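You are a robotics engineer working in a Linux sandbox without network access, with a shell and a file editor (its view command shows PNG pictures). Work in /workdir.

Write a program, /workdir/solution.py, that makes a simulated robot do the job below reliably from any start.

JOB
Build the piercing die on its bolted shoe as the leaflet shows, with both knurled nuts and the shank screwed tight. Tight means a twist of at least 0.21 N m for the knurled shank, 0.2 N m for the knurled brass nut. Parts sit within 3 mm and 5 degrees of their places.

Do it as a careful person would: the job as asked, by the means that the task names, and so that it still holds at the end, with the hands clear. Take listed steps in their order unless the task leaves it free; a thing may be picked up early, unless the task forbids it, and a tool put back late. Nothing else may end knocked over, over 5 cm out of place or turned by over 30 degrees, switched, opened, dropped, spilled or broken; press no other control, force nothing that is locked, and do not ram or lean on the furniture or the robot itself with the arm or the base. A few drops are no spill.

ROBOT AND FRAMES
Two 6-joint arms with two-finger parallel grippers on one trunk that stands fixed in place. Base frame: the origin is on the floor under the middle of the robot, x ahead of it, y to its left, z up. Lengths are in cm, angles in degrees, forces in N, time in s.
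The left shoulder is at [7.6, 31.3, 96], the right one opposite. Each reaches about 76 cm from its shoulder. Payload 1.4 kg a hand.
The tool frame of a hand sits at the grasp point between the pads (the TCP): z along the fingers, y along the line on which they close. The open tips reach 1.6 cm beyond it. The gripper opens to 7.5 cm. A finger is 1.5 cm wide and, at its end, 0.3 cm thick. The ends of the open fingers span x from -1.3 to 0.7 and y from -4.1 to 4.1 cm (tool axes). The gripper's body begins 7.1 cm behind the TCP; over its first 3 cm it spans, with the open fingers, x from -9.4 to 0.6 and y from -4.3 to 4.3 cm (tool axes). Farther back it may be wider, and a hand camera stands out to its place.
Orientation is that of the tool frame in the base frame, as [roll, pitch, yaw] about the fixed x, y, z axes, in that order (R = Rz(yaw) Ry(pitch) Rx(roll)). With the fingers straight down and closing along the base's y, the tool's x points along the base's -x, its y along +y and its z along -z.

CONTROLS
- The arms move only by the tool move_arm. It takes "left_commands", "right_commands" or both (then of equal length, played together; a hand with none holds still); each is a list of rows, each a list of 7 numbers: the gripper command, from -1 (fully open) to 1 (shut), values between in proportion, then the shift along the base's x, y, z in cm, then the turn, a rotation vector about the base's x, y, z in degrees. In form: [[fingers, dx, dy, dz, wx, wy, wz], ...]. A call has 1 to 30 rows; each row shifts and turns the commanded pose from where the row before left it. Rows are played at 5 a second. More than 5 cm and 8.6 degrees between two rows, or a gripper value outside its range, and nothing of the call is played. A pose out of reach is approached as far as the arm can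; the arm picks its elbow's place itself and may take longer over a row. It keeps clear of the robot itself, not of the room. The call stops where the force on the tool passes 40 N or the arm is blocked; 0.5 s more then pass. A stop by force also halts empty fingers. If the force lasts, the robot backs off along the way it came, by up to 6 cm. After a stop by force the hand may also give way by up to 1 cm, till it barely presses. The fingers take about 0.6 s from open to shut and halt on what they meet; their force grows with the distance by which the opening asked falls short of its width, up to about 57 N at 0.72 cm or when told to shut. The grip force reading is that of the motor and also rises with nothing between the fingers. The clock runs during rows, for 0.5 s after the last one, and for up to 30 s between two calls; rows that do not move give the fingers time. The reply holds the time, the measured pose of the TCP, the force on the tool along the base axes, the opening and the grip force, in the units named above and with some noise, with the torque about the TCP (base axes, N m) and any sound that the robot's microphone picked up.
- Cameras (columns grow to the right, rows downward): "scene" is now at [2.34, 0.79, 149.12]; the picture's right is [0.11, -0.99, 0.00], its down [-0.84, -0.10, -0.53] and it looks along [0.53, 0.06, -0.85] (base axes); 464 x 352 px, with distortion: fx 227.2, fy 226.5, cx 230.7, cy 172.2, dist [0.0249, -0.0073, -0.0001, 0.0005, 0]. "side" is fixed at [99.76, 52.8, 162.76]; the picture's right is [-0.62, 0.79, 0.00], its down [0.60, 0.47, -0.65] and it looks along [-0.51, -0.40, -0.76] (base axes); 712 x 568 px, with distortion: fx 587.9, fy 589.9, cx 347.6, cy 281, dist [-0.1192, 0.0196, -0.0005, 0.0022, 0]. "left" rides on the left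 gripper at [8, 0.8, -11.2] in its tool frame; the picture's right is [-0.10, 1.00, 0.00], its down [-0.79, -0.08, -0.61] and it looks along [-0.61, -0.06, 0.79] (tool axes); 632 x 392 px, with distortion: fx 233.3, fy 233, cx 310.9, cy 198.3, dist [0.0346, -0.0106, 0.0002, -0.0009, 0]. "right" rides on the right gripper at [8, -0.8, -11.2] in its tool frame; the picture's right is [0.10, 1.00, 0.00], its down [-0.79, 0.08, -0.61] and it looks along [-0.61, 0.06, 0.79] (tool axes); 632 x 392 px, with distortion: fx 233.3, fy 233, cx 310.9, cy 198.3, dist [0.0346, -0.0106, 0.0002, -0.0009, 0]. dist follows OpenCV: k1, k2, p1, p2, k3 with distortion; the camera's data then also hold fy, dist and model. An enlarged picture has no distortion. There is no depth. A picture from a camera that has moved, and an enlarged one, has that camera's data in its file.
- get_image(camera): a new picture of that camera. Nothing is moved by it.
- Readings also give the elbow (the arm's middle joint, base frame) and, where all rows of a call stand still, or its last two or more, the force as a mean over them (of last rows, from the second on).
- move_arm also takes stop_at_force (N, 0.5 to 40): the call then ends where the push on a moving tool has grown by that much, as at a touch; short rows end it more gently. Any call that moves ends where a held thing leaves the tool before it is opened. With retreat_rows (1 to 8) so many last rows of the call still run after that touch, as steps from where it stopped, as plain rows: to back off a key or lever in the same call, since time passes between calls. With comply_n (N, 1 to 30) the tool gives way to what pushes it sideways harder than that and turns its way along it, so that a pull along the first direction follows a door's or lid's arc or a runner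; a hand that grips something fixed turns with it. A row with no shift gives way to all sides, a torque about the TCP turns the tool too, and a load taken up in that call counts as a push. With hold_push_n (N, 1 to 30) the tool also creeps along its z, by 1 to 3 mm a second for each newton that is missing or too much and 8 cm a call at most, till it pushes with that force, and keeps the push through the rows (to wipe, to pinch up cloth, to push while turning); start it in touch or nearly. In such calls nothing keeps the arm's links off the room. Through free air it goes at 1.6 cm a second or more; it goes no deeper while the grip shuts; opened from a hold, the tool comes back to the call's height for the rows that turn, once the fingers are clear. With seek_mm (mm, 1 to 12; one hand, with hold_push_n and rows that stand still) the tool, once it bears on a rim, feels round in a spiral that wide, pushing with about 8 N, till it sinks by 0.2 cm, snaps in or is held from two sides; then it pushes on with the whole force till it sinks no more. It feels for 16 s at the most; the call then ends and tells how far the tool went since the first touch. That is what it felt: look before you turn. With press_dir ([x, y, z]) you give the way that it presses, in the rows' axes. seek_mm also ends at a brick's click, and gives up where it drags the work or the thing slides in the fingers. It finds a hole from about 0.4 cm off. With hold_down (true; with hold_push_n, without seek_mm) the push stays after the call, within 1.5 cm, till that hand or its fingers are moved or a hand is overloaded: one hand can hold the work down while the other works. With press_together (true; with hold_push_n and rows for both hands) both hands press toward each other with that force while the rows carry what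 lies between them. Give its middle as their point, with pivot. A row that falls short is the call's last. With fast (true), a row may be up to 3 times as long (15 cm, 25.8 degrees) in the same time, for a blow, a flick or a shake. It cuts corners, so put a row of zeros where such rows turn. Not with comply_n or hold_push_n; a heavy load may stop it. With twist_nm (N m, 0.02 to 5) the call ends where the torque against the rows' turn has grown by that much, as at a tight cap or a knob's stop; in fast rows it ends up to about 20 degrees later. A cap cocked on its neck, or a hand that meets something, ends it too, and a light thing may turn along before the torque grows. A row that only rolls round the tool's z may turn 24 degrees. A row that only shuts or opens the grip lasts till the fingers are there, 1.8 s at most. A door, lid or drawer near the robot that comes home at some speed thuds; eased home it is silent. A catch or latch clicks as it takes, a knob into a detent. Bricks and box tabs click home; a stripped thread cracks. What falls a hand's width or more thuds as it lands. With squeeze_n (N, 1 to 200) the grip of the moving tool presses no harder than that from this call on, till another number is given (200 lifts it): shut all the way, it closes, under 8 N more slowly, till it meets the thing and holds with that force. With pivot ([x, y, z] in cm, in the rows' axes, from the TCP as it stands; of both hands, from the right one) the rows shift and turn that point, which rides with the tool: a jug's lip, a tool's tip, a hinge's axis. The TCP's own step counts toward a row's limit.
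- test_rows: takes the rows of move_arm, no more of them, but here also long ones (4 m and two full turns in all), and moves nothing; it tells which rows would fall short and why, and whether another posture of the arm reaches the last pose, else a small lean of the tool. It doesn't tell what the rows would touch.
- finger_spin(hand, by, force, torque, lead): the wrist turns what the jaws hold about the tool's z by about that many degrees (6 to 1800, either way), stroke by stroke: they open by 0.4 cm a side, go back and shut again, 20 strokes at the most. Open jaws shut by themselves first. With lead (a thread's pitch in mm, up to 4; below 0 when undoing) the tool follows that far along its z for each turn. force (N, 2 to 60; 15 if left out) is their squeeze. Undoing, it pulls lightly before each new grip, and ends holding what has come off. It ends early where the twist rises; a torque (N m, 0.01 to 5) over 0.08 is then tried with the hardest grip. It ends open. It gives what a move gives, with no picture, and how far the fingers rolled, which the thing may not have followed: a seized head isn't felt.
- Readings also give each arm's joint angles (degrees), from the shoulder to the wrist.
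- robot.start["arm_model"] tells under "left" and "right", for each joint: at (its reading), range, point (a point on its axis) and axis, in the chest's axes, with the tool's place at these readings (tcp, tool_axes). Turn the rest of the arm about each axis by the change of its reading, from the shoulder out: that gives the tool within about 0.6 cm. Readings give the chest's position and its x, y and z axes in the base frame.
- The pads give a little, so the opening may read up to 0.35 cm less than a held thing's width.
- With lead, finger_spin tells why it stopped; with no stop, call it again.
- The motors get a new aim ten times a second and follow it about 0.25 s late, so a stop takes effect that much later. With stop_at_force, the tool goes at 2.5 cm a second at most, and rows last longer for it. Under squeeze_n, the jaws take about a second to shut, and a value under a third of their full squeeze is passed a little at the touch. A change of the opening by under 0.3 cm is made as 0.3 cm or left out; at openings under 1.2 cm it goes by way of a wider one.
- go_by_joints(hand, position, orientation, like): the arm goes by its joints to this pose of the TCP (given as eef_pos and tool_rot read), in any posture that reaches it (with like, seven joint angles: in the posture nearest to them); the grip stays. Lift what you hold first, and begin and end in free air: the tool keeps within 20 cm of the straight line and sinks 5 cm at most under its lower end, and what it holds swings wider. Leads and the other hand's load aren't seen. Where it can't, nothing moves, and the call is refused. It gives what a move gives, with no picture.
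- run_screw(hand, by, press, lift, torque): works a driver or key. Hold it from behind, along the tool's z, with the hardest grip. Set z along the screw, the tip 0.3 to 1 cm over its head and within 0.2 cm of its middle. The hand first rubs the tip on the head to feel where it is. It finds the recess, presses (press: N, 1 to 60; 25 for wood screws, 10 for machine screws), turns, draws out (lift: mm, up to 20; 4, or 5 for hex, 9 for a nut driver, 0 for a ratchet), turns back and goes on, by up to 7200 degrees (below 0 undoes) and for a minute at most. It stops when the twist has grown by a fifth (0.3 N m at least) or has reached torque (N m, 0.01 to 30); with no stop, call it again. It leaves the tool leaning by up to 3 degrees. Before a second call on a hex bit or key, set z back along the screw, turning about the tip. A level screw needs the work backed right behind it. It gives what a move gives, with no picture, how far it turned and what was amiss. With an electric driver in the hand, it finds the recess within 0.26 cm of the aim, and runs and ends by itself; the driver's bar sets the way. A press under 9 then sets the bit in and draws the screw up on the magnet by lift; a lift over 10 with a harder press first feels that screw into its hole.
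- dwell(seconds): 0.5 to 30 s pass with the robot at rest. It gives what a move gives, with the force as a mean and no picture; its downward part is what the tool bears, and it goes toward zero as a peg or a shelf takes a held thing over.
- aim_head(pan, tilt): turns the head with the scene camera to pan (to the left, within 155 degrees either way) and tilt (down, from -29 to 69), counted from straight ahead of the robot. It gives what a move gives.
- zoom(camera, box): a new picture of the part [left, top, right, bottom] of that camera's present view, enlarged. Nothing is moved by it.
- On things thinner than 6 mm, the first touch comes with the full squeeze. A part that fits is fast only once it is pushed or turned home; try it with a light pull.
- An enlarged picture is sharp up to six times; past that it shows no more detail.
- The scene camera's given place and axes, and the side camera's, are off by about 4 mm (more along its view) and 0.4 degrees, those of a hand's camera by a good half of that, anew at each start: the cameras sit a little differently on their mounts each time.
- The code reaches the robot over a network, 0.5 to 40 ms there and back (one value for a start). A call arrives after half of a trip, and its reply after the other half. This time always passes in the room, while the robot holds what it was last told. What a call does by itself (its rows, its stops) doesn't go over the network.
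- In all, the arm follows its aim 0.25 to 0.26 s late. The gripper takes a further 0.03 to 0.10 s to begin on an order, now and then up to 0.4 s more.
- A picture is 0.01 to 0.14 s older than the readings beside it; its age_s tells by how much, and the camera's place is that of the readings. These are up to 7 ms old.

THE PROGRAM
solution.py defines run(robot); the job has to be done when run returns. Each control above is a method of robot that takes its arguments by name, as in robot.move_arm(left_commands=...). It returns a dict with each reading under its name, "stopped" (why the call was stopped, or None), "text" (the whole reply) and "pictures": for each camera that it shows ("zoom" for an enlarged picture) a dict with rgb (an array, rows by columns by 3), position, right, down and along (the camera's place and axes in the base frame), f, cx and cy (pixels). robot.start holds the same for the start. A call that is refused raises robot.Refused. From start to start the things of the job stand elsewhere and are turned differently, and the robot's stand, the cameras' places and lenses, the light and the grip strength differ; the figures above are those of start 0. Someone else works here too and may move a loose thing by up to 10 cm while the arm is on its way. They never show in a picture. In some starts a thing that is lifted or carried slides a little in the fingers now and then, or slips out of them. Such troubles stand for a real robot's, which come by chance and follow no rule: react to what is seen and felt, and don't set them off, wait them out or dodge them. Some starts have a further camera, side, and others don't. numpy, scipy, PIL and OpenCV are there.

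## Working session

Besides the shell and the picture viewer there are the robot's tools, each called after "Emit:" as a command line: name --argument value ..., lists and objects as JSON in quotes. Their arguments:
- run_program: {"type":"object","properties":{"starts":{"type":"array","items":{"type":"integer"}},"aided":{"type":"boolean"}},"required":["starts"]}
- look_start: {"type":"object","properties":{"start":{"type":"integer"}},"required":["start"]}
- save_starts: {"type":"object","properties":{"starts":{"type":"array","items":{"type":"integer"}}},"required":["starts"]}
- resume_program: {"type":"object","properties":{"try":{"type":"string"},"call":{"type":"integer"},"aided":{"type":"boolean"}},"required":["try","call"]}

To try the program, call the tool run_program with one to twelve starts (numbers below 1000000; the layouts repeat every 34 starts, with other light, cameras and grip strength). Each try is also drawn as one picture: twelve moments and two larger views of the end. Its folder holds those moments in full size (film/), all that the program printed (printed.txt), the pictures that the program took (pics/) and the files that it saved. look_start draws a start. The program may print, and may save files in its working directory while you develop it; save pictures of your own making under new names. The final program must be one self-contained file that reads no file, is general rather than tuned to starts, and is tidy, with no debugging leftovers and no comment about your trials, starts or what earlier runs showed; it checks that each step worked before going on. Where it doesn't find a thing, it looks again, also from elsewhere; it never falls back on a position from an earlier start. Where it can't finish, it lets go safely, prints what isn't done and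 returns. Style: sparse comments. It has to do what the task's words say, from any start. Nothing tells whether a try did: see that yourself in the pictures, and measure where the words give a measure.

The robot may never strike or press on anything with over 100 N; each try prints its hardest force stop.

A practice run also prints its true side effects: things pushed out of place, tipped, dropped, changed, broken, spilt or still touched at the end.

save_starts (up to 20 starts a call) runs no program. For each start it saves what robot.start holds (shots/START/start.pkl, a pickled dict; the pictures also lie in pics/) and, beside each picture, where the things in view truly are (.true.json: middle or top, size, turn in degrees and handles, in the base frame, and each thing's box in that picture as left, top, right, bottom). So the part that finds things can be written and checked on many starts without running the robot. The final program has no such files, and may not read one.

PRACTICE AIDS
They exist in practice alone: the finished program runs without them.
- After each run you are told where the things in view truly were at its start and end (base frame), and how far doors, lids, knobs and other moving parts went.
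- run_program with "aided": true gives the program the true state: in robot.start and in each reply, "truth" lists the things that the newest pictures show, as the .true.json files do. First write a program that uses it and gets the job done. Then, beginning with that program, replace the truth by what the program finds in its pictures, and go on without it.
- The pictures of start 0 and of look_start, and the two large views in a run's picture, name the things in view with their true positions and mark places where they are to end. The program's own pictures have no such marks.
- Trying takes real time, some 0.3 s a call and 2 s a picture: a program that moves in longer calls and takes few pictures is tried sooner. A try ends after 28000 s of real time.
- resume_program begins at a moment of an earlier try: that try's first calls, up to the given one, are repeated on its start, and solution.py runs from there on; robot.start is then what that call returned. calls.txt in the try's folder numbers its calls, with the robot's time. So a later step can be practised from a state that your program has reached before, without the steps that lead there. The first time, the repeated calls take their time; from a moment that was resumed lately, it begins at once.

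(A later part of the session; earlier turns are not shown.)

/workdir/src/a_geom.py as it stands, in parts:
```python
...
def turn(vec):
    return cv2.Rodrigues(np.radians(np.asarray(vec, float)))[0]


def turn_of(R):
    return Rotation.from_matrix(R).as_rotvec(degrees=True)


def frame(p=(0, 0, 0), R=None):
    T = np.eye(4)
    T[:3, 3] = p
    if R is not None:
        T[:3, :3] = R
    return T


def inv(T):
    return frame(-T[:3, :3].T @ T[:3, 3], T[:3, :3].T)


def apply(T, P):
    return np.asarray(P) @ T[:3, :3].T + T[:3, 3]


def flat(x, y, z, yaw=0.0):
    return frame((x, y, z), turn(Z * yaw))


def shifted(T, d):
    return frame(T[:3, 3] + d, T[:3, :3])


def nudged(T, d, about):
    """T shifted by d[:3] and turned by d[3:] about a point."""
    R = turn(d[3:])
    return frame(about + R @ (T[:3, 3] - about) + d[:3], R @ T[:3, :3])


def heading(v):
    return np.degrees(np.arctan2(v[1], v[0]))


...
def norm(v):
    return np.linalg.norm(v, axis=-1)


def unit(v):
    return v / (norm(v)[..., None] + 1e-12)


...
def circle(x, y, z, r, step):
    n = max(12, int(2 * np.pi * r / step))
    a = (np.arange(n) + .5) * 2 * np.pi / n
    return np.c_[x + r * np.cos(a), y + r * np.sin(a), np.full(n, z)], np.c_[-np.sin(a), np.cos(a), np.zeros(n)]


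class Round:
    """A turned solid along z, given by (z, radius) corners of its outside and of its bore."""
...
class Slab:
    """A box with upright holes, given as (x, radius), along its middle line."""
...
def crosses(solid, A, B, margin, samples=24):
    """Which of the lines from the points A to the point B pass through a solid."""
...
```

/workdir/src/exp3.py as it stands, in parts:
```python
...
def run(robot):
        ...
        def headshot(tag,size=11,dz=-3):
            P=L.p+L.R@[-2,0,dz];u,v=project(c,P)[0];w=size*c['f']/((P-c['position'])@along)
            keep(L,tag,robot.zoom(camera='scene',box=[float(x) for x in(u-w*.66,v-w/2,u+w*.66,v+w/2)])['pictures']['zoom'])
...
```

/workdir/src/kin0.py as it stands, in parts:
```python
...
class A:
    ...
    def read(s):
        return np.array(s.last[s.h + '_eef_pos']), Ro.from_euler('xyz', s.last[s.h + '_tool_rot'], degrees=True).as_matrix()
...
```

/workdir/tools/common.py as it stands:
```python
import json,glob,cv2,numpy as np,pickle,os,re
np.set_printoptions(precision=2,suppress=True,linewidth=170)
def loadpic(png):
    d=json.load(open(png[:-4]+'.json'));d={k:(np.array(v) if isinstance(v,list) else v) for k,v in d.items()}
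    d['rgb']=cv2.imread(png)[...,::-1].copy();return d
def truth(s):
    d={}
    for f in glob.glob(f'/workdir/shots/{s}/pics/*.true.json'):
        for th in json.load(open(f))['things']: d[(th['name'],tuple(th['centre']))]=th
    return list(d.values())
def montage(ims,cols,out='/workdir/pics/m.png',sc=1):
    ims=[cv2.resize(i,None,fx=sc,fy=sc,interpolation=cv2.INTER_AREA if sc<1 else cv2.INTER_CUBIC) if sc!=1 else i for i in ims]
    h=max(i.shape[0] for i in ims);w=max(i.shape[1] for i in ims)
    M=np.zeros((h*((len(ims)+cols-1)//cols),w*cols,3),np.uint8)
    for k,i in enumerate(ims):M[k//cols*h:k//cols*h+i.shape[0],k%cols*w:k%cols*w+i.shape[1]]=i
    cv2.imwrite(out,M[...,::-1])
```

View /workdir/pics/m.png

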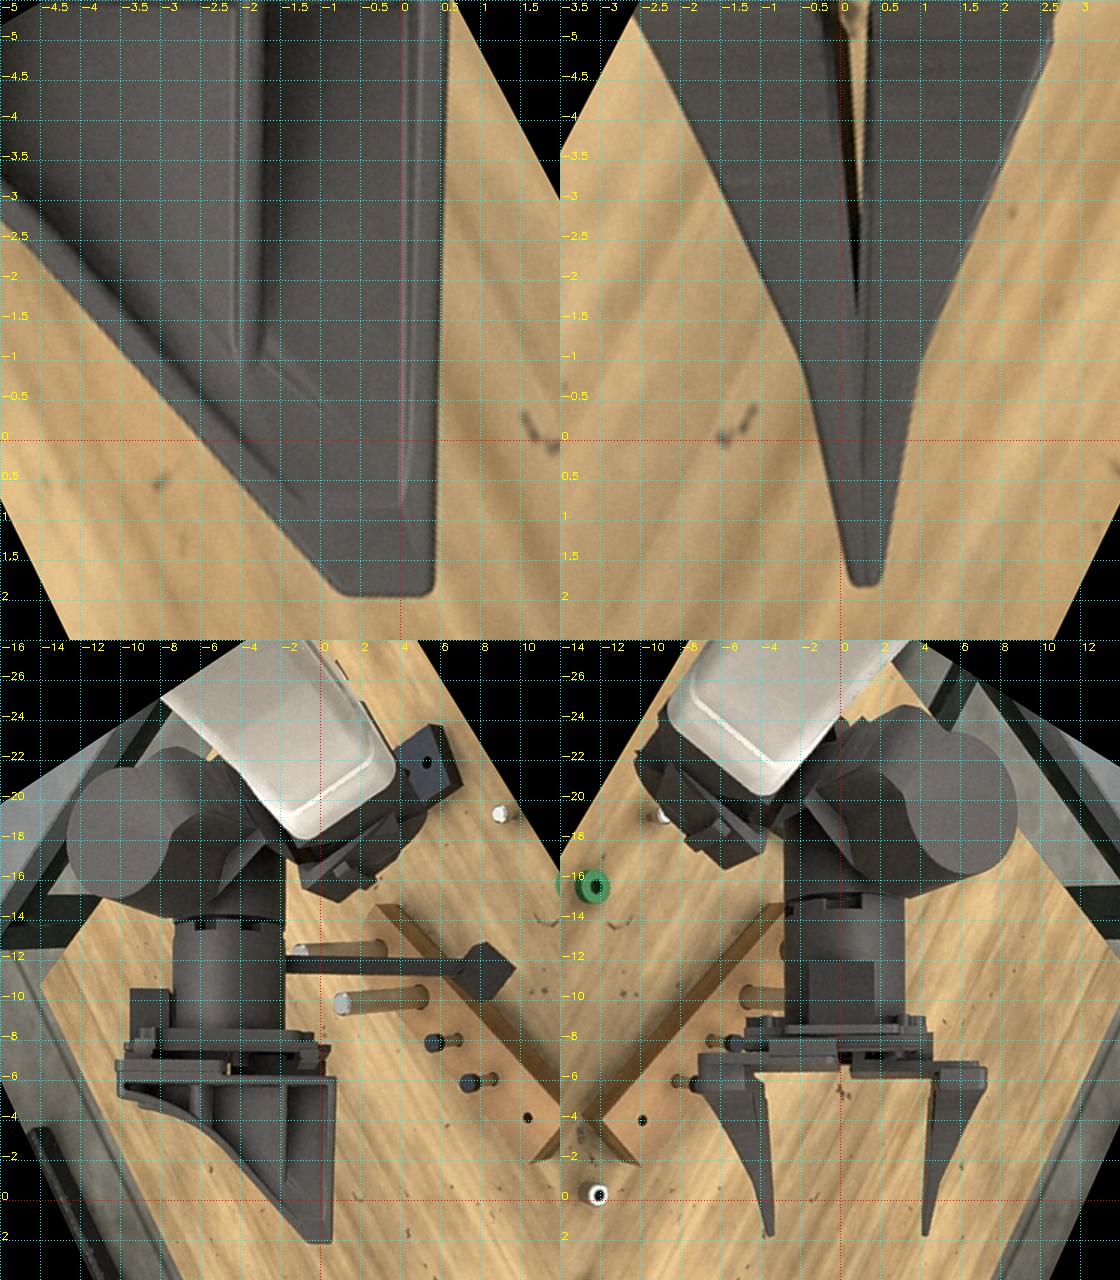

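```bash
cd /workdir; cat >> src/a_geom.py <<'EOF'


class Finger:
    """One finger in the tool frame: a wedge whose inner face lies half the opening from the middle."""

    def __init__(self, side, opening):
        self.side, self.half = side, opening / 2
        ys = side * self.half, side * (self.half + 3.2)
        self.low, self.high = np.array([-9.6, min(ys), -7.3]), np.array([.65, max(ys), 1.6])

    @staticmethod
    def back(z):
        return np.interp(z, (-5.6, -4.2, 1.6), (-9.6, -5.9, -.6))

    @staticmethod
    def thickness(z):
        return np.interp(z, (-6, -1.3, 1.6), (3.1, .76, .22))

    def distance(self, P):
        x, u, z = P[..., 0], self.side * P[..., 1] - self.half, P[..., 2]
        return np.max([x - .65, .74 * (self.back(z) - x), -u, .92 * (u - self.thickness(z)), z - 1.6, -7.3 - z], 0)


def hand_solids(opening):
    return [Finger(1, opening), Finger(-1, opening), Slab(10.4, max(8.8, opening + 6), -8.8, -6.1, x=-4.4)]


class Body:
    """A thing with a pose; give is how far a fit may shift (cm) and turn (degrees) it along its own axes."""

    def __init__(self, kind, solids, pose, give=None):
        self.kind, self.solids, self.pose = kind, solids, pose
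        self.give = give
        self.pivot = np.zeros(3)
        self.low = np.min([s.low for s in solids], 0)
        self.high = np.max([s.high for s in solids], 0)

    @property
    def position(self):
        return self.pose[:3, 3]

    @property
    def axis(self):
        return self.pose[:3, 2]

    @property
    def middle(self):
        return apply(self.pose, (self.low + self.high) / 2)

    @property
    def radius(self):
        return norm(self.high - self.low) / 2

    def at(self, pose, give=None):
        return Body(self.kind, self.solids, pose, give)

    def distance(self, P):
        P = apply(inv(self.pose), P)
        return np.min([s.distance(P) for s in self.solids], 0)

    def edges(self, eye, step):
        eye = apply(inv(self.pose), eye)
        found = [e for s in self.solids for e in s.edges(eye, step)]
        P, D = (np.vstack(v) for v in zip(*found))
        seen = ~np.any([crosses(s, P, eye, -.015) for s in self.solids], 0)
        return P[seen], D[seen]

    def hides(self, P, eye, margin):
        back = inv(self.pose)
        P, eye = apply(back, P), apply(back, eye)
        return np.any([crosses(s, P, eye, margin) for s in self.solids], 0)
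EOF
cat > src/c_fit.py <<'EOF'


# ---------------------------------------------------------------- fitting models to pictures

class View:
    """An undistorted picture and the pose of its camera."""

    def __init__(self, pic, base=None):
        self.f, self.centre = pic['f'], np.array([pic['cx'], pic['cy']])
        rgb = np.ascontiguousarray(pic['rgb'])
        if pic.get('dist') is not None:
            lens = np.array([[self.f, 0, pic['cx']], [0, pic.get('fy', self.f), pic['cy']], [0, 0, 1]])
            square = np.array([[self.f, 0, pic['cx']], [0, self.f, pic['cy']], [0, 0, 1]])
            rgb = cv2.undistort(rgb, lens, np.array(pic['dist'], float), None, square)
        u, _, v = np.linalg.svd(np.c_[pic['right'], pic['down'], pic['along']])
        self.pose = frame(pic['position'], u @ v) if base is None else base
        self.rgb = rgb
        self.size = np.array(rgb.shape[1::-1])
        soft = cv2.GaussianBlur(rgb.astype(np.float32), (0, 0), .8)
        self.tones = soft @ np.array([[.33, .75, .4], [.34, -.75, .4], [.33, 0, -.8]], np.float32)
        grain = np.median(norm(np.diff(self.tones[::4], axis=1)) / (self.tones[::4, 1:, 0] + 25))
        self.faint = max(.012, 1.6 * grain)
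        self.fields = {}

    @property
    def eye(self):
        return self.pose[:3, 3]

    def project(self, P):
        C = apply(inv(self.pose), P)
        return C[..., :2] / np.maximum(C[..., 2:], 1e-3) * self.f + self.centre

    def ray(self, uv):
        uv = (np.asarray(uv, float) - self.centre) / self.f
        return np.concatenate([uv, np.ones(uv.shape[:-1] + (1,))], -1) @ self.pose[:3, :3].T

    def on_level(self, uv, z):
        d = self.ray(uv)
        return self.eye + d * ((z - self.eye[2]) / np.minimum(d[..., 2:], -1e-3))

    def inside(self, uv, margin=3):
        return np.all((uv > margin) & (uv < self.size - 1 - margin), -1)

    def normals(self, P, D):
        along = unit(self.project(P + .01 * D) - self.project(P))
        return np.c_[-along[:, 1], along[:, 0]]

    def field(self, blur):
        """Edge direction at doubled angle, saturated in contrast."""
        if blur not in self.fields:
            if blur == 0:
                scale = 8 * (self.tones[..., :1] + 25)
                gx, gy = (cv2.Sobel(self.tones, -1, *d) / scale for d in ((1, 0), (0, 1)))
                xx, yy, xy = (gx * gx).sum(-1), (gy * gy).sum(-1), (gx * gy).sum(-1)
                power = xx + yy
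                around = cv2.GaussianBlur(power, (0, 0), 2.5)
                self.fields[0] = np.dstack([xx - yy, 2 * xy]) / (.5 * power + around + (1.5 * self.faint) ** 2)[..., None]
            else:
                self.fields[blur] = cv2.GaussianBlur(self.field(0), (0, 0), blur)
        return self.fields[blur]

    def support(self, uv, n, blur=0):
        """How well edges of the picture run along model points with normals n, point by point."""
        both = sample(self.field(blur), uv)
        return both[..., 0] * (n[:, 0] ** 2 - n[:, 1] ** 2) + both[..., 1] * 2 * n[:, 0] * n[:, 1]

    def nearest_edges(self, uv, n, reach):
        step = .5 if reach <= 4 else 1.0
        offsets = np.arange(-reach - 2 * step, reach + 2.1 * step, step)
        line = uv[:, None] + offsets[:, None] * n[:, None]
        along = 1.3 * np.c_[-n[:, 1], n[:, 0]][:, None]
        tones = sum(sample(self.tones, line + k * along) for k in (-1, 0, 1)) / 3
        slope = norm(tones[:, 2:] - tones[:, :-2]) / (2 * step)
        a, b, c = slope[:, :-2], slope[:, 1:-1], slope[:, 2:]
        contrast = b / (tones[:, 2:-2, 0] + 25)
        place = offsets[2:-2] + step * .5 * (a - c) / np.minimum(a - 2 * b + c, -1e-6)
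        clear = contrast ** 2 / (contrast ** 2 + (2 * self.faint) ** 2)
        merit = ((b >= a) & (b > c) & (contrast > self.faint)) * clear * np.exp(-(place / reach) ** 2 * 1.5)
        rows, best = np.arange(len(uv)), merit.argmax(1)
        found = merit[rows, best] > 0
        return np.where(found, place[rows, best], 0), found * clear[rows, best]


def sample(image, uv):
    shape = uv.shape[:-1]
    uv = uv.reshape(-1, 2).astype(np.float32)
    rows = np.zeros((len(uv) // 512 + 1, 512, 2), np.float32)
    rows.reshape(-1, 2)[:len(uv)] = uv
    got = cv2.remap(image, rows, None, cv2.INTER_LINEAR, borderMode=cv2.BORDER_REPLICATE)
    return got.reshape(len(rows) * 512, -1)[:len(uv)].reshape(shape + image.shape[2:])


def outline(view, body, others=(), spacing=4.0):
    """Points (body frame) on those edges of a body that a view shows, and the edges' directions."""
    step = spacing * norm(body.middle - view.eye) / view.f
    P, D = body.edges(view.eye, step)
    W = apply(body.pose, P)
    keep = view.inside(view.project(W)) & ((W - view.eye) @ view.pose[:3, 2] > 2)
    P, D, W = P[keep], D[keep], W[keep]
    for other in others:
        if other is not body and len(P):
            keep = ~other.hides(W, view.eye, .1 if other.kind == 'hand' else -.015)
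            P, D, W = P[keep], D[keep], W[keep]
    return P, D


def drawn(view, body, P, D, pose=None):
    pose = body.pose if pose is None else pose
    W = apply(pose, P)
    return view.project(W), view.normals(W, D @ pose[:3, :3].T)


def match(view, body, others=()):
    """Mean edge support of a body as it is posed, and the number of points behind it."""
    P, D = outline(view, body, others, 2.5)
    if len(P) < 8:
        return 0.0, len(P)
    uv, n = drawn(view, body, P, D)
    return float(np.max([view.support(uv + k * n, n) for k in (-.7, 0, .7)], 0).mean()), len(P)


def slide(view, uv, n, reach, blur=1.0):
    """Edge support for every shift of a drawn outline within reach (pixels)."""
    low = np.floor(uv.min(0)).astype(int)
    size = np.ceil(uv.max(0)).astype(int) - low + 1
    at = np.rint(uv - low).astype(int)
    stencil = np.zeros((size[1], size[0], 2), np.float32)
    np.add.at(stencil, (at[:, 1], at[:, 0]), np.c_[n[:, 0] ** 2 - n[:, 1] ** 2, 2 * n[:, 0] * n[:, 1]] / len(uv))
    move = np.float32([[1, 0, reach - low[0]], [0, 1, reach - low[1]]])
    window = cv2.warpAffine(view.field(blur), move, tuple(int(s) for s in size + 2 * reach), flags=cv2.INTER_NEAREST)
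    return cv2.matchTemplate(window, stencil, cv2.TM_CCORR)


def peaks(score, count, apart):
    score, found = score.copy(), []
    for _ in range(count):
        _, best, _, at = cv2.minMaxLoc(score)
        found.append((best, np.array(at, float)))
        cv2.circle(score, at, int(apart), -1, -1)
    return found


def refine(views, bodies, others=(), reaches=(6, 4, 3, 2, 1.5, 1.5), rig=None, carried=()):
    """Moves bodies within their give till their edges lie on those of the views.

    rig is the hand, as a body with give, that the views and the carried bodies ride on."""
    movers = [b for b in bodies if b.give is not None] + ([rig] if rig is not None else [])
    slots = {id(b): slice(6 * i, 6 * i + 6) for i, b in enumerate(movers)}
    prior = np.concatenate([np.maximum(b.give, 1e-3) ** -2. for b in movers])
    total = np.concatenate([offset(b.expected, b.pose, b.pivot) if hasattr(b, 'expected') else np.zeros(6) for b in movers])
    everything = list(bodies) + list(others)
    for k, reach in enumerate(reaches):
        if k % 3 == 0:
            lines = [(v, b, *outline(v, b, everything)) for v in views for b in bodies]
        H, g = np.diag(prior), -prior * total
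        rows = []
        for view, body, P, D in lines:
            if len(P) < 4:
                continue
            W = apply(body.pose, P)
            uv, n = drawn(view, body, P, D)
            miss, weight = view.nearest_edges(uv, n, reach)
            C = apply(inv(view.pose), W)
            pull = np.c_[n, -(n * C[:, :2]).sum(1) / C[:, 2]] * (view.f / C[:, 2:]) @ view.pose[:3, :3].T
            J = np.zeros((len(P), len(total)))
            for mover, sign in ((body, 1), (rig, -1)):
                if id(mover) in slots and not (sign < 0 and body in carried):
                    lever = np.cross(W - apply(mover.pose, mover.pivot), pull) * np.pi / 180
                    J[:, slots[id(mover)]] += sign * np.c_[pull @ mover.pose[:3, :3], lever @ mover.pose[:3, :3]]
            rows.append((J, miss, weight))
        if not rows:
            return None
        J, miss, weight = (np.concatenate(v) for v in zip(*rows))
        step, noise = np.zeros(len(total)), max(.5, reach / 3)
        for _ in range(4):
            w = weight / (1 + ((miss - J @ step) / noise) ** 2) / (3 * noise) ** 2
            info = H + J.T @ (J * w[:, None])
            step = np.linalg.solve(info, g + J.T @ (w * miss))
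        total += step
        for mover in movers:
            before = mover.pose
            mover.pose = before @ nudged(np.eye(4), step[slots[id(mover)]], mover.pivot)
            if mover is rig:
                for rider in list(views) + list(carried):
                    rider.pose = mover.pose @ inv(before) @ rider.pose
    spread = np.linalg.inv(info)
    for mover in movers:
        mover.spread = spread[slots[id(mover)], slots[id(mover)]]
    return spread


def offset(A, B, pivot=np.zeros(3)):
    """Shift of the pivot and turn that lead from pose A to pose B, along A's axes."""
    D = inv(A) @ B
    return np.r_[apply(D, pivot) - pivot, turn_of(D[:3, :3])]
EOF
cat > tools/dims.py <<'EOF'
D=dict(sl=22,sw=8.4,sh=2.4,fl=2.4,fw=6,fh=.8,pil=8.4,pr=.85,stud=4.0,sr=.4,st=7.2,sc=.12,
 bh=.46,bx=1.6,br=.86,bc=.35,yx=1.6,yr=.45,yh=.46,hh=1.2,hr=1.3,hp=.4,hs=.5,hc=.12,hx=1.6,hpil=8.4,bstud=4,ystud=4,
 btc=.1,btr=.45,pinc=.15,pins=.3,pinh=1.1,spr=.46,nr=1.15,nh=1.1,nb=.42,nc=.08,sgr=.92,buf=.7,bur=1.25,bub=.86,buc=.12,dr=.56,
 kr=1.6,kh=1.2,shr=1.25,shh=4.4,shc=.15,plc=.15,pur=.4,puh=.7,puc=.08,rl=21,rw=4,rh=3)
def shapes(d):
    globals().update(d)
    stud_=lambda x:Round([(sh,sr),(st-sc,sr),(st,sr-sc)],x=x,rims=[(st-sc,sr),(st,sr-sc)])
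    return dict(
    shoe=[Slab(sl,sw,0,sh,[(-pil,pr),(pil,pr)]),Slab(fl,fw,0,fh,x=(sl+fl)/2),Slab(fl,fw,0,fh,x=-(sl+fl)/2),stud_(stud),stud_(-stud)],
    block=[Slab(10.4,4.6,0,1.6,[(-bstud,bh),(bstud,bh),(-bx,br),(bx,br),(0,bc)])],
    stripper=[Slab(10.4,4.6,0,.8,[(-ystud,yh),(ystud,yh),(-yx,yr),(yx,yr)])],
    holder=[Slab(21.6,4.6,0,hh,[(-hpil,hr),(hpil,hr),(-hx,hp),(hx,hp)]),Round([(hh,hs),(4.4-hc,hs),(4.4,hs-hc)])],
    button=[Round([(0,.8-btc),(btc,.8),(1.6-btc,.8),(1.6,.8-btc)],[(0,btr),(1.6,btr)])],
    pin=[Round([(0,pins),(pinh,pins),(pinh+.001,.6),(2.1-pinc,.6),(2.1,.6-pinc)])],
    spacer=[Round([(0,1.1),(1,1.1)],[(0,spr),(1,spr)])],
    nut=[Round([(0,nr),(nh,nr)],[(0,nb),(nh-nc,nb),(nh,nb+nc)])],
    spring=[Round([(0,1.6),(5.2,1.6)],[(0,sgr),(5.2,sgr)])],
    bush=[Round([(0,1.7),(buf,1.7),(buf+.001,bur),(2.4-buc,bur),(2.4,bur-buc)],[(0,bub),(2.4,bub)])],
    disc=[Round([(0,2.6),(.8,2.6)],[(0,dr),(.8,dr)])],
    shank=[Round([(0,kr),(kh,kr),(kh+.001,shr),(shh-shc,shr),(shh,shr-shc)])],
    pillar=[Round([(0,.8-plc),(plc,.8),(10.8-plc,.8),(10.8,.8-plc)])],
    punch=[Round([(0,pur),(5.3-puh,pur),(5.3-puh+.001,.65),(5.3-puc,.65),(5.3,.65-puc)])],
    )
def overlay(view,bodies,others=(),sc=1):
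    im=cv2.resize(view.rgb,None,fx=sc,fy=sc,interpolation=cv2.INTER_CUBIC) if sc!=1 else view.rgb.copy()
    for b in bodies:
        P,_=outline(view,b,list(bodies)+list(others),3)
        for u,v in (view.project(apply(b.pose,P))+.5)*sc-.5 if len(P) else []:
            im[int(round(v)),int(round(u))]=(255,0,255) if b.give is not None else (0,255,255)
    return im
EOF
cat > /tmp/o.py <<'EOF'
import sys,time;sys.path.insert(0,'/workdir/tools')
from common import *
for f in ('src/a_geom.py','src/c_fit.py','tools/dims.py'): exec(open('/workdir/'+f).read())
S=shapes(D)
r0=pickle.load(open('/workdir/runs/005_start0/rec.pkl','rb'));r1=pickle.load(open('/workdir/runs/005_start34/rec.pkl','rb'))
jobs=[(r0[6],'pin',39.2,54.9,0),(r0[7],'stripper',46.1,53.4,68),(r0[8],'spacer',40.8,28.4,0),(r0[9],'button',49.8,25.3,0),(r0[10],'block',39.6,14.4,116),(r1[0],'bush',47.4,-32.6,0),(r1[1],'spring',53.2,-17.2,0),(r1[4],'nut',42.5,-3.2,0),(r1[5],'holder',34.6,-10.4,-91),(r1[7],'disc',63.9,-10,0),(r0[12],'shoe',49,10.5,90),(r0[17],'shoe',49,10.5,90)]
def coarse(v,b,others,reach,depths,yaws=(0,)):
    best=[]
    for yw in yaws:
      for k in depths:
        c=b.middle;T=nudged(b.pose,np.r_[(c-v.eye)*k,0,0,yw],c);bb=b.at(T)
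        P,Dd=outline(v,bb,[],2.5);uv,n=drawn(v,bb,P,Dd)
        s,at=peaks(slide(v,uv,n,reach,1.5),1,3)[0]
        c=bb.middle;u=v.project(c)+at-reach;d=v.ray(u);z=(c-v.eye)@v.pose[:3,2]
        best.append((s,shifted(T,v.eye+d*z-c)))
    s,T=max(best,key=lambda t:t[0]);b.pose=T;return s
ims=[];out=[]
for r,k,x,y,yaw in jobs:
    v=View(r['pic']);b=Body(k,S[k],flat(x,y,74,yaw),np.array([1,1,1,4,4,4.]));b.pivot=(b.low+b.high)/2
    hand=Body('hand',hand_solids(r['width']),frame(*r['read']))
    t=time.time();s=coarse(v,b,[hand],90 if k!='shoe' else 50,np.arange(-.12,.121,.02),(-4,-2,0,2,4) if yaw else (0,))
    t1=time.time();refine([v],[b],[hand],(10,8,6,6,4,3,2,2,2))
    print(k,'%.2f'%s,match(v,b,[hand]),b.position,turn_of(b.pose[:3,:3]@turn(Z*yaw).T),'%.2f %.2f'%(t1-t,time.time()-t1))
    ims.append(overlay(v,[b],[hand]));out.append((r,k,b.pose))
pickle.dump(out,open('/tmp/fit0.pkl','wb'))
montage(ims,3)
EOF
python3 /tmp/o.py
```

```text
pin 0.41 (0.8182474083894256, 305) [39.57 55.79 74.29] [ 1.42 -3.44  0.01] 0.09 0.01
stripper 0.49 (1.0081359339967713, 492) [46.21 54.12 74.3 ] [-0.03 -1.99  2.04] 0.71 0.01
spacer 0.58 (0.9068763144355685, 409) [41.34 28.34 73.9 ] [-1.3  -3.34 -0.04] 0.09 0.01
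button 0.54 (0.9314030032274007, 451) [49.92 25.17 74.23] [-1.34 -1.17  0.  ] 0.08 0.01
block 0.41 (1.035113856779788, 556) [38.96 13.6  74.28] [-3.69  0.8   0.99] 0.72 0.01
bush 0.40 (0.7484569443324252, 1038) [ 47.7  -32.52  73.86] [1.67 1.74 0.42] 0.13 0.02
spring 0.50 (0.9813136684889993, 525) [ 53.03 -17.14  74.22] [1.72 0.97 0.32] 0.10 0.01
nut 0.44 (0.9076386643660301, 473) [42.92 -3.47 75.24] [ 0.83  2.59 -0.06] 0.09 0.01
holder 0.43 (0.9345875896593756, 522) [ 34.3  -10.5   74.55] [ 1.51  2.18 -3.31] 0.56 0.01
disc 0.50 (0.8986910477356748, 446) [ 64.12 -10.22  74.  ] [ 2.35  0.17 -0.02] 0.09 0.01
shoe 0.30 (0.8063943026947064, 499) [50.12  9.55 74.48] [-1.26 -0.61  1.93] 0.58 0.02
shoe 0.21 (0.34175871862039664, 503) [49.59  9.75 71.85] [-0.35 -1.98  1.05] 1.27 0.03
```

View /workdir/pics/m.png

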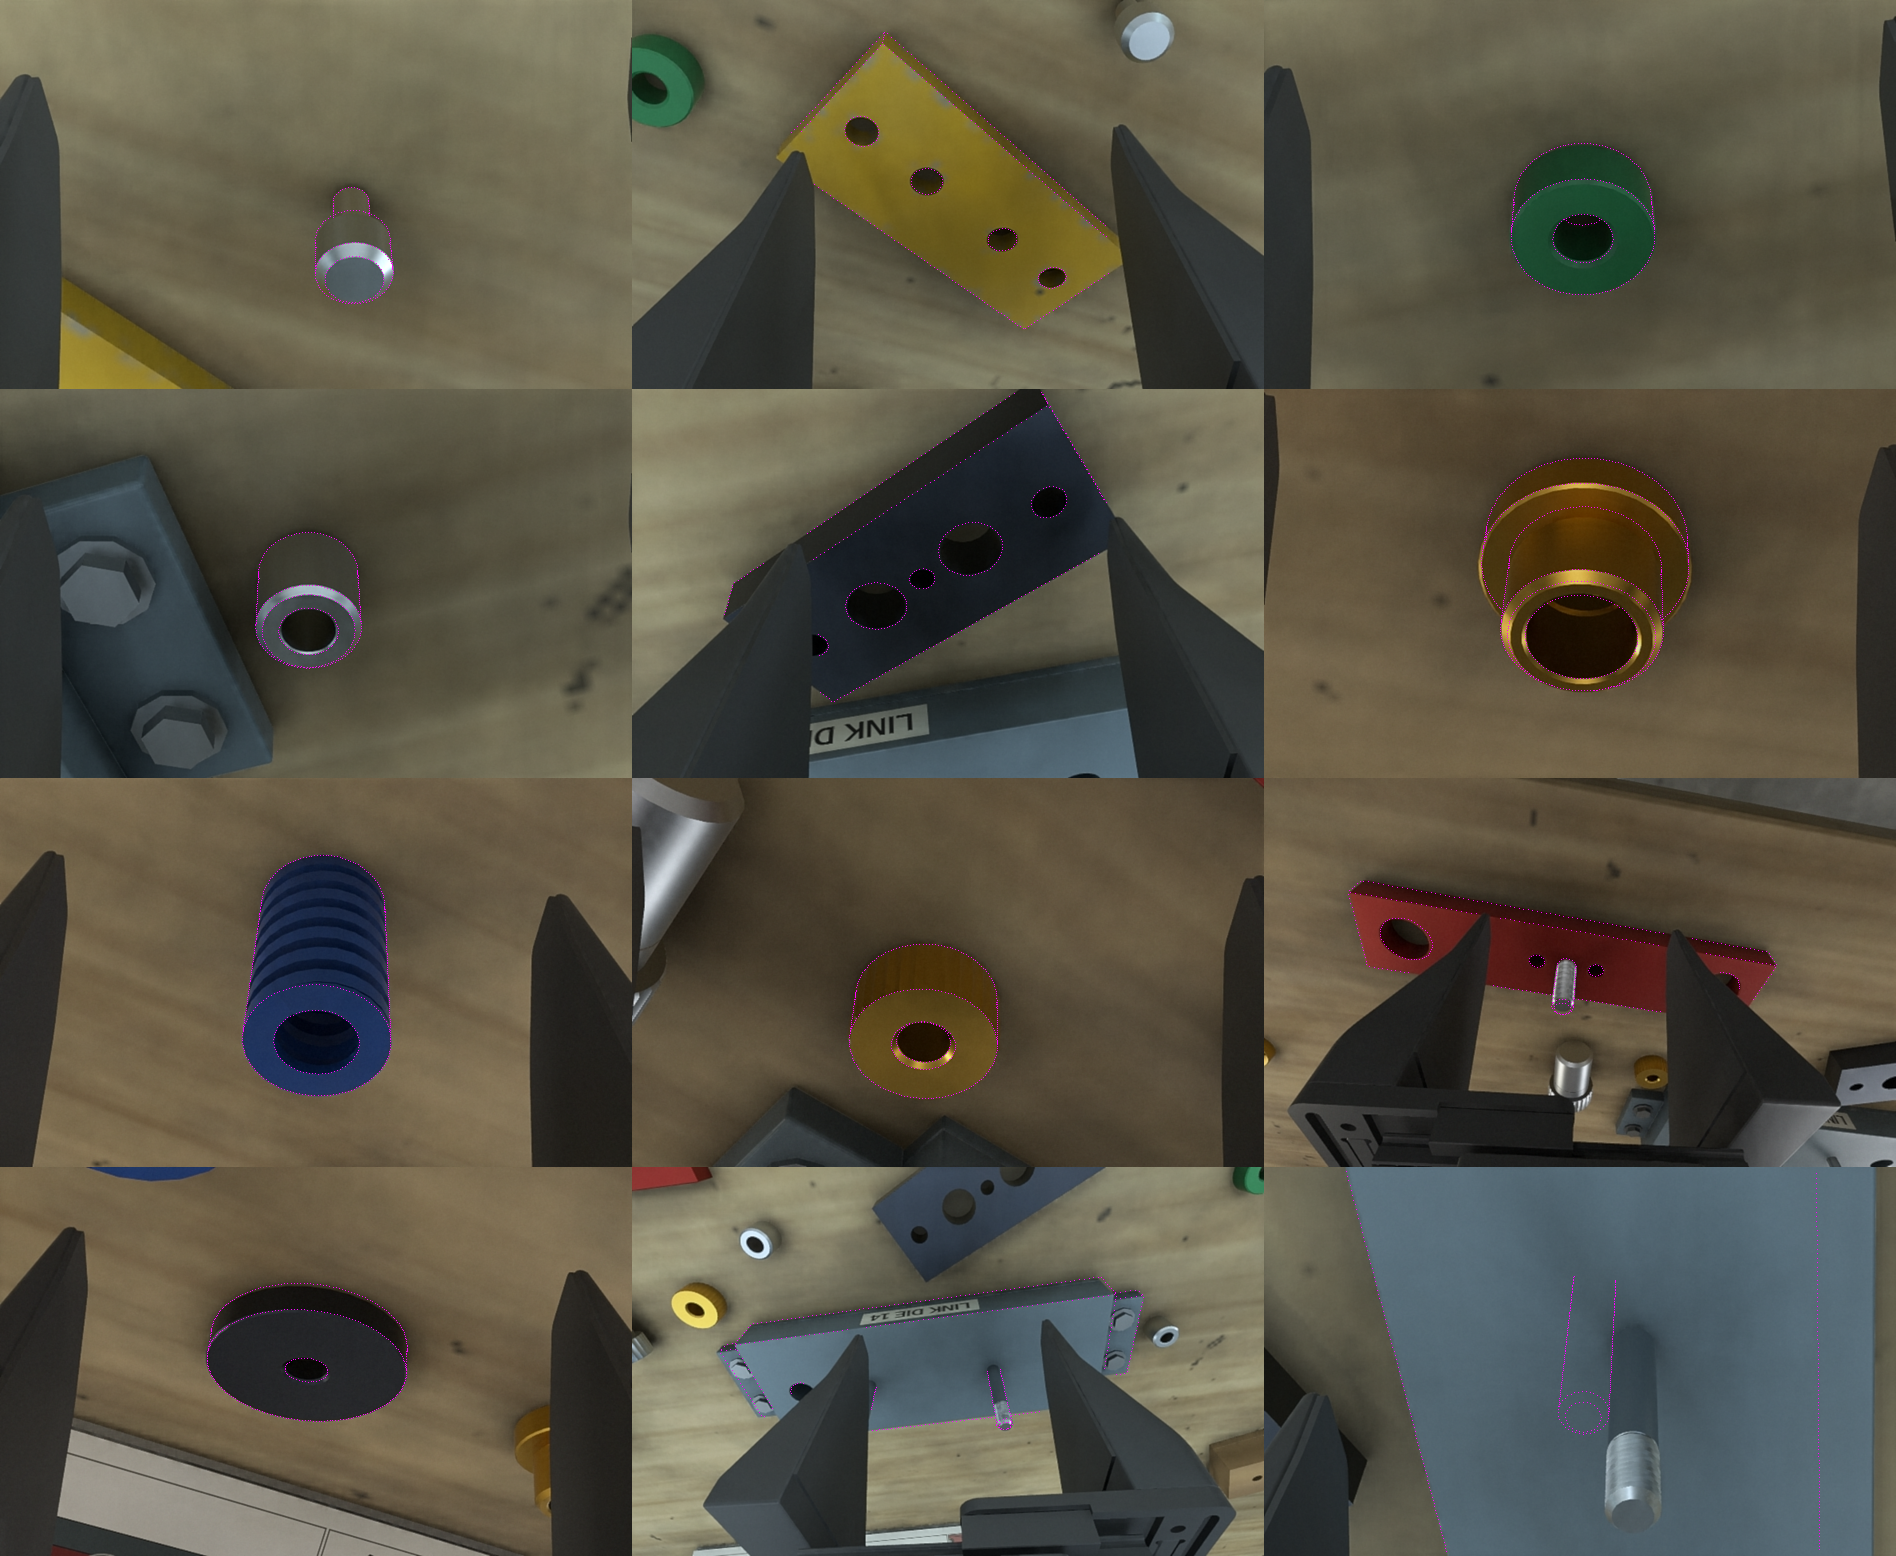

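```bash
cd /workdir; cat >> tools/dims.py <<'EOF'
def coarse(v,b,others,reach,depths,yaws=(0,),blur=1.5):
    best=[]
    for yw in yaws:
      for k in depths:
        c=b.middle;T=nudged(b.pose,np.r_[(c-v.eye)*k,0,0,yw],c);bb=b.at(T)
        P,Dd=outline(v,bb,others,2.5)
        if len(P)<10: continue
        uv,n=drawn(v,bb,P,Dd)
        s,at=peaks(slide(v,uv,n,reach,blur),1,3)[0]
        c=bb.middle;u=v.project(c)+at-reach;d=v.ray(u);z=(c-v.eye)@v.pose[:3,2]
        best.append((s,shifted(T,v.eye+d*z-c)))
    s,T=max(best,key=lambda t:t[0]);b.pose=T;return s
def calib(items,kind,names,reaches=(6,4,3,2,2,1.5,1.5),shapes=shapes):
    """items: (view, body, others)"""
    for reach in reaches:
        S=shapes(D)[kind];n=len(names);H=np.zeros((n,n));g=np.zeros(n)
        for v,b,oth in items:
            b.solids=S;refine([v],[b],oth,(reach,reach))
            step=2.5*norm(b.middle-v.eye)/v.f*1.00037
            eye=apply(inv(b.pose),v.eye)
            def pts(S): return [np.vstack(x) for x in zip(*[e for s in S for e in s.edges(eye,step)])]
            P,Dd=pts(S);W=apply(b.pose,P)
            keep=~np.any([crosses(s,P,eye,-.015) for s in S],0)&v.inside(v.project(W))
            for o in oth: keep&=~o.hides(W,v.eye,.15)
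            uv,nn=drawn(v,b,P,Dd);miss,w=v.nearest_edges(uv,nn,reach);w=w*keep/(1+(miss/max(.5,reach/3))**2)
            J=[]
            for k in range(6):
                d=np.zeros(6);d[k]=1e-3
                J.append(((v.project(apply(b.pose@nudged(np.eye(4),d,b.pivot),P))-uv)*nn).sum(1)/1e-3)
            for nm in names:
                d=dict(D);d[nm]+=1e-6;P2=pts(shapes(d)[kind])[0]
                J.append(((v.project(apply(b.pose,P2))-uv)*nn).sum(1)/1e-6 if P2.shape==P.shape else 0*miss)
            J=np.array(J).T;A=J.T@(J*w[:,None])+np.diag([1e-3]*6+[0]*n);r=J.T@(w*miss)
            K=np.linalg.solve(A[:6,:6],A[:6,6:]);H+=A[6:,6:]-A[6:,:6]@K;g+=r[6:]-K.T@r[:6]
        d=np.linalg.solve(H+np.eye(n)*20,g)
        for nm,x in zip(names,d): D[nm]=float(D[nm]+x)
    sd=np.sqrt(np.diag(np.linalg.inv(H+np.eye(n))))
    print(kind,' '.join('%s=%.3f(%.3f)'%(nm,D[nm],s) for nm,s in zip(names,sd)))
EOF
cat > /tmp/o.py <<'EOF'
import sys,time;sys.path.insert(0,'/workdir/tools')
from common import *
for f in ('src/a_geom.py','src/c_fit.py','tools/dims.py'): exec(open('/workdir/'+f).read())
S=shapes(D)
N=dict(pin='pinc pins pinh',stripper='ystud yh yx yr',spacer='spr',button='btc btr',block='bstud bh bx br bc',bush='buf bur bub buc',spring='sgr',nut='nh nb nc',holder='hh hpil hr hx hp hs',disc='dr')
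for r,k,T in pickle.load(open('/tmp/fit0.pkl','rb')):
    if k not in N: continue
    v=View(r['pic']);b=Body(k,S[k],T,np.array([1,1,1,4,4,4.]));b.pivot=(b.low+b.high)/2
    calib([(v,b,[Body('hand',hand_solids(r['width']),frame(*r['read']))])],k,N[k].split(),(4,3,2,2,2))
items=[];meta=[]
D.update(st=7.4)
S=shapes(D)
for run,s in [('005',0)]+[('006',s) for s in range(7,12)]:
    rec=pickle.load(open(f'/workdir/runs/{run}_start{s}/rec.pkl','rb'))
    c=(49.5,10) if s==0 else [float(x) for x in re.search(r'shoe \[(.*?)\]',open(f'/workdir/runs/{run}_start{s}/log.txt').read()).group(1).split()[:2]]
    # head view of the shoe
    if s:
        tiles=[View(loadpic(f)) for f in sorted(glob.glob(f'/workdir/runs/{run}_start{s}/pics/*zoom.png'))];tiles=[t for t in tiles if t.size[0]==464]
    else: tiles=[View(loadpic(f)) for f in sorted(glob.glob(f'/workdir/runs/004_start0/pics/*zoom.png'))]
    b=Body('shoe',S['shoe'],flat(*c,74,90),np.array([1,1,0,0,0,4.]))
    t=max(tiles,key=lambda t:len(outline(t,b)[0]));coarse(t,b,[],60,[0],(-3,0,3));b.pose=flat(*t.on_level(t.project(b.position),74)[:2],74,heading(b.pose[:3,0]))
    refine(tiles,[b],[],(8,6,4,3,2,2));print(s,c,b.position,heading(b.pose[:3,0]),match(t,b));home=b.pose
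    for r in rec:
        if r['tag']!='shoe' or r['pic']['f']>400: continue
        v=View(r['pic']);b=Body('shoe',S['shoe'],home,np.array([1,1,1,4,4,4.]));b.pivot=(b.low+b.high)/2
        hand=Body('hand',hand_solids(r['width']),frame(*r['read']))
        coarse(v,b,[hand],50,np.arange(-.09,.091,.03),(-4,-2,0,2,4),2.5);refine([v],[b],[hand],(12,10,8,6,6,4,3,2,2,2))
        m=match(v,b,[hand])[0]
        if m>.6: items.append((v,b,[hand]));meta.append((s,r,home))
        else: print('bad',s,m)
print(len(items))
calib(items,'shoe','sl sw sh fl fw fh pr stud sr st sc'.split(),(6,6,4,4,3,2,2,1.5))
pickle.dump([(s,r['hand'],r['read'],r['cmd'],home,b.pose,v.pose) for (s,r,home),(v,b,o) in zip(meta,items)],open('/tmp/cal.pkl','wb'))
montage([overlay(v,[b],o) for v,b,o in items[::8]][:6],3)
EOF
python3 /tmp/o.py
```

```text
pin pinc=0.156(0.002) pins=0.306(0.004) pinh=1.178(0.009)
stripper ystud=4.000(0.006) yh=0.442(0.004) yx=1.601(0.006) yr=0.481(0.004)
spacer spr=0.447(0.003)
button btc=0.105(0.002) btr=0.436(0.002)
block bstud=4.005(0.006) bh=0.435(0.004) bx=1.599(0.004) br=0.821(0.003) bc=0.325(0.006)
bush buf=0.697(0.004) bur=1.218(0.002) bub=0.828(0.003) buc=0.146(0.002)
spring sgr=0.913(0.003)
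nut nh=1.132(0.008) nb=0.412(0.002) nc=0.081(0.003)
holder hh=1.361(0.012) hpil=8.540(0.012) hr=1.250(0.007) hx=1.609(0.013) hp=0.426(0.010) hs=0.527(0.007)
disc dr=0.528(0.008)
0 (49.5, 10) [49.31  8.94 74.  ] 89.83115868496695 (0.9038577187956733, 501)
7 [44.5, 6.5] [44.91  5.84 74.  ] 89.55738227122484 (0.8881042788360043, 391)
8 [44.5, 4.5] [44.56  4.12 74.  ] 89.86210361893914 (0.8524100625540191, 389)Traceback (most recent call last):
  File "/tmp/o.py", line 14, in <module>
    rec=pickle.load(open(f'/workdir/runs/{run}_start{s}/rec.pkl','rb'))
                    ~~~~^^^^^^^^^^^^^^^^^^^^^^^^^^^^^^^^^^^^^^^^^^^^^^
FileNotFoundError: [Errno 2] No such file or directory: '/workdir/runs/006_start9/rec.pkl'
```

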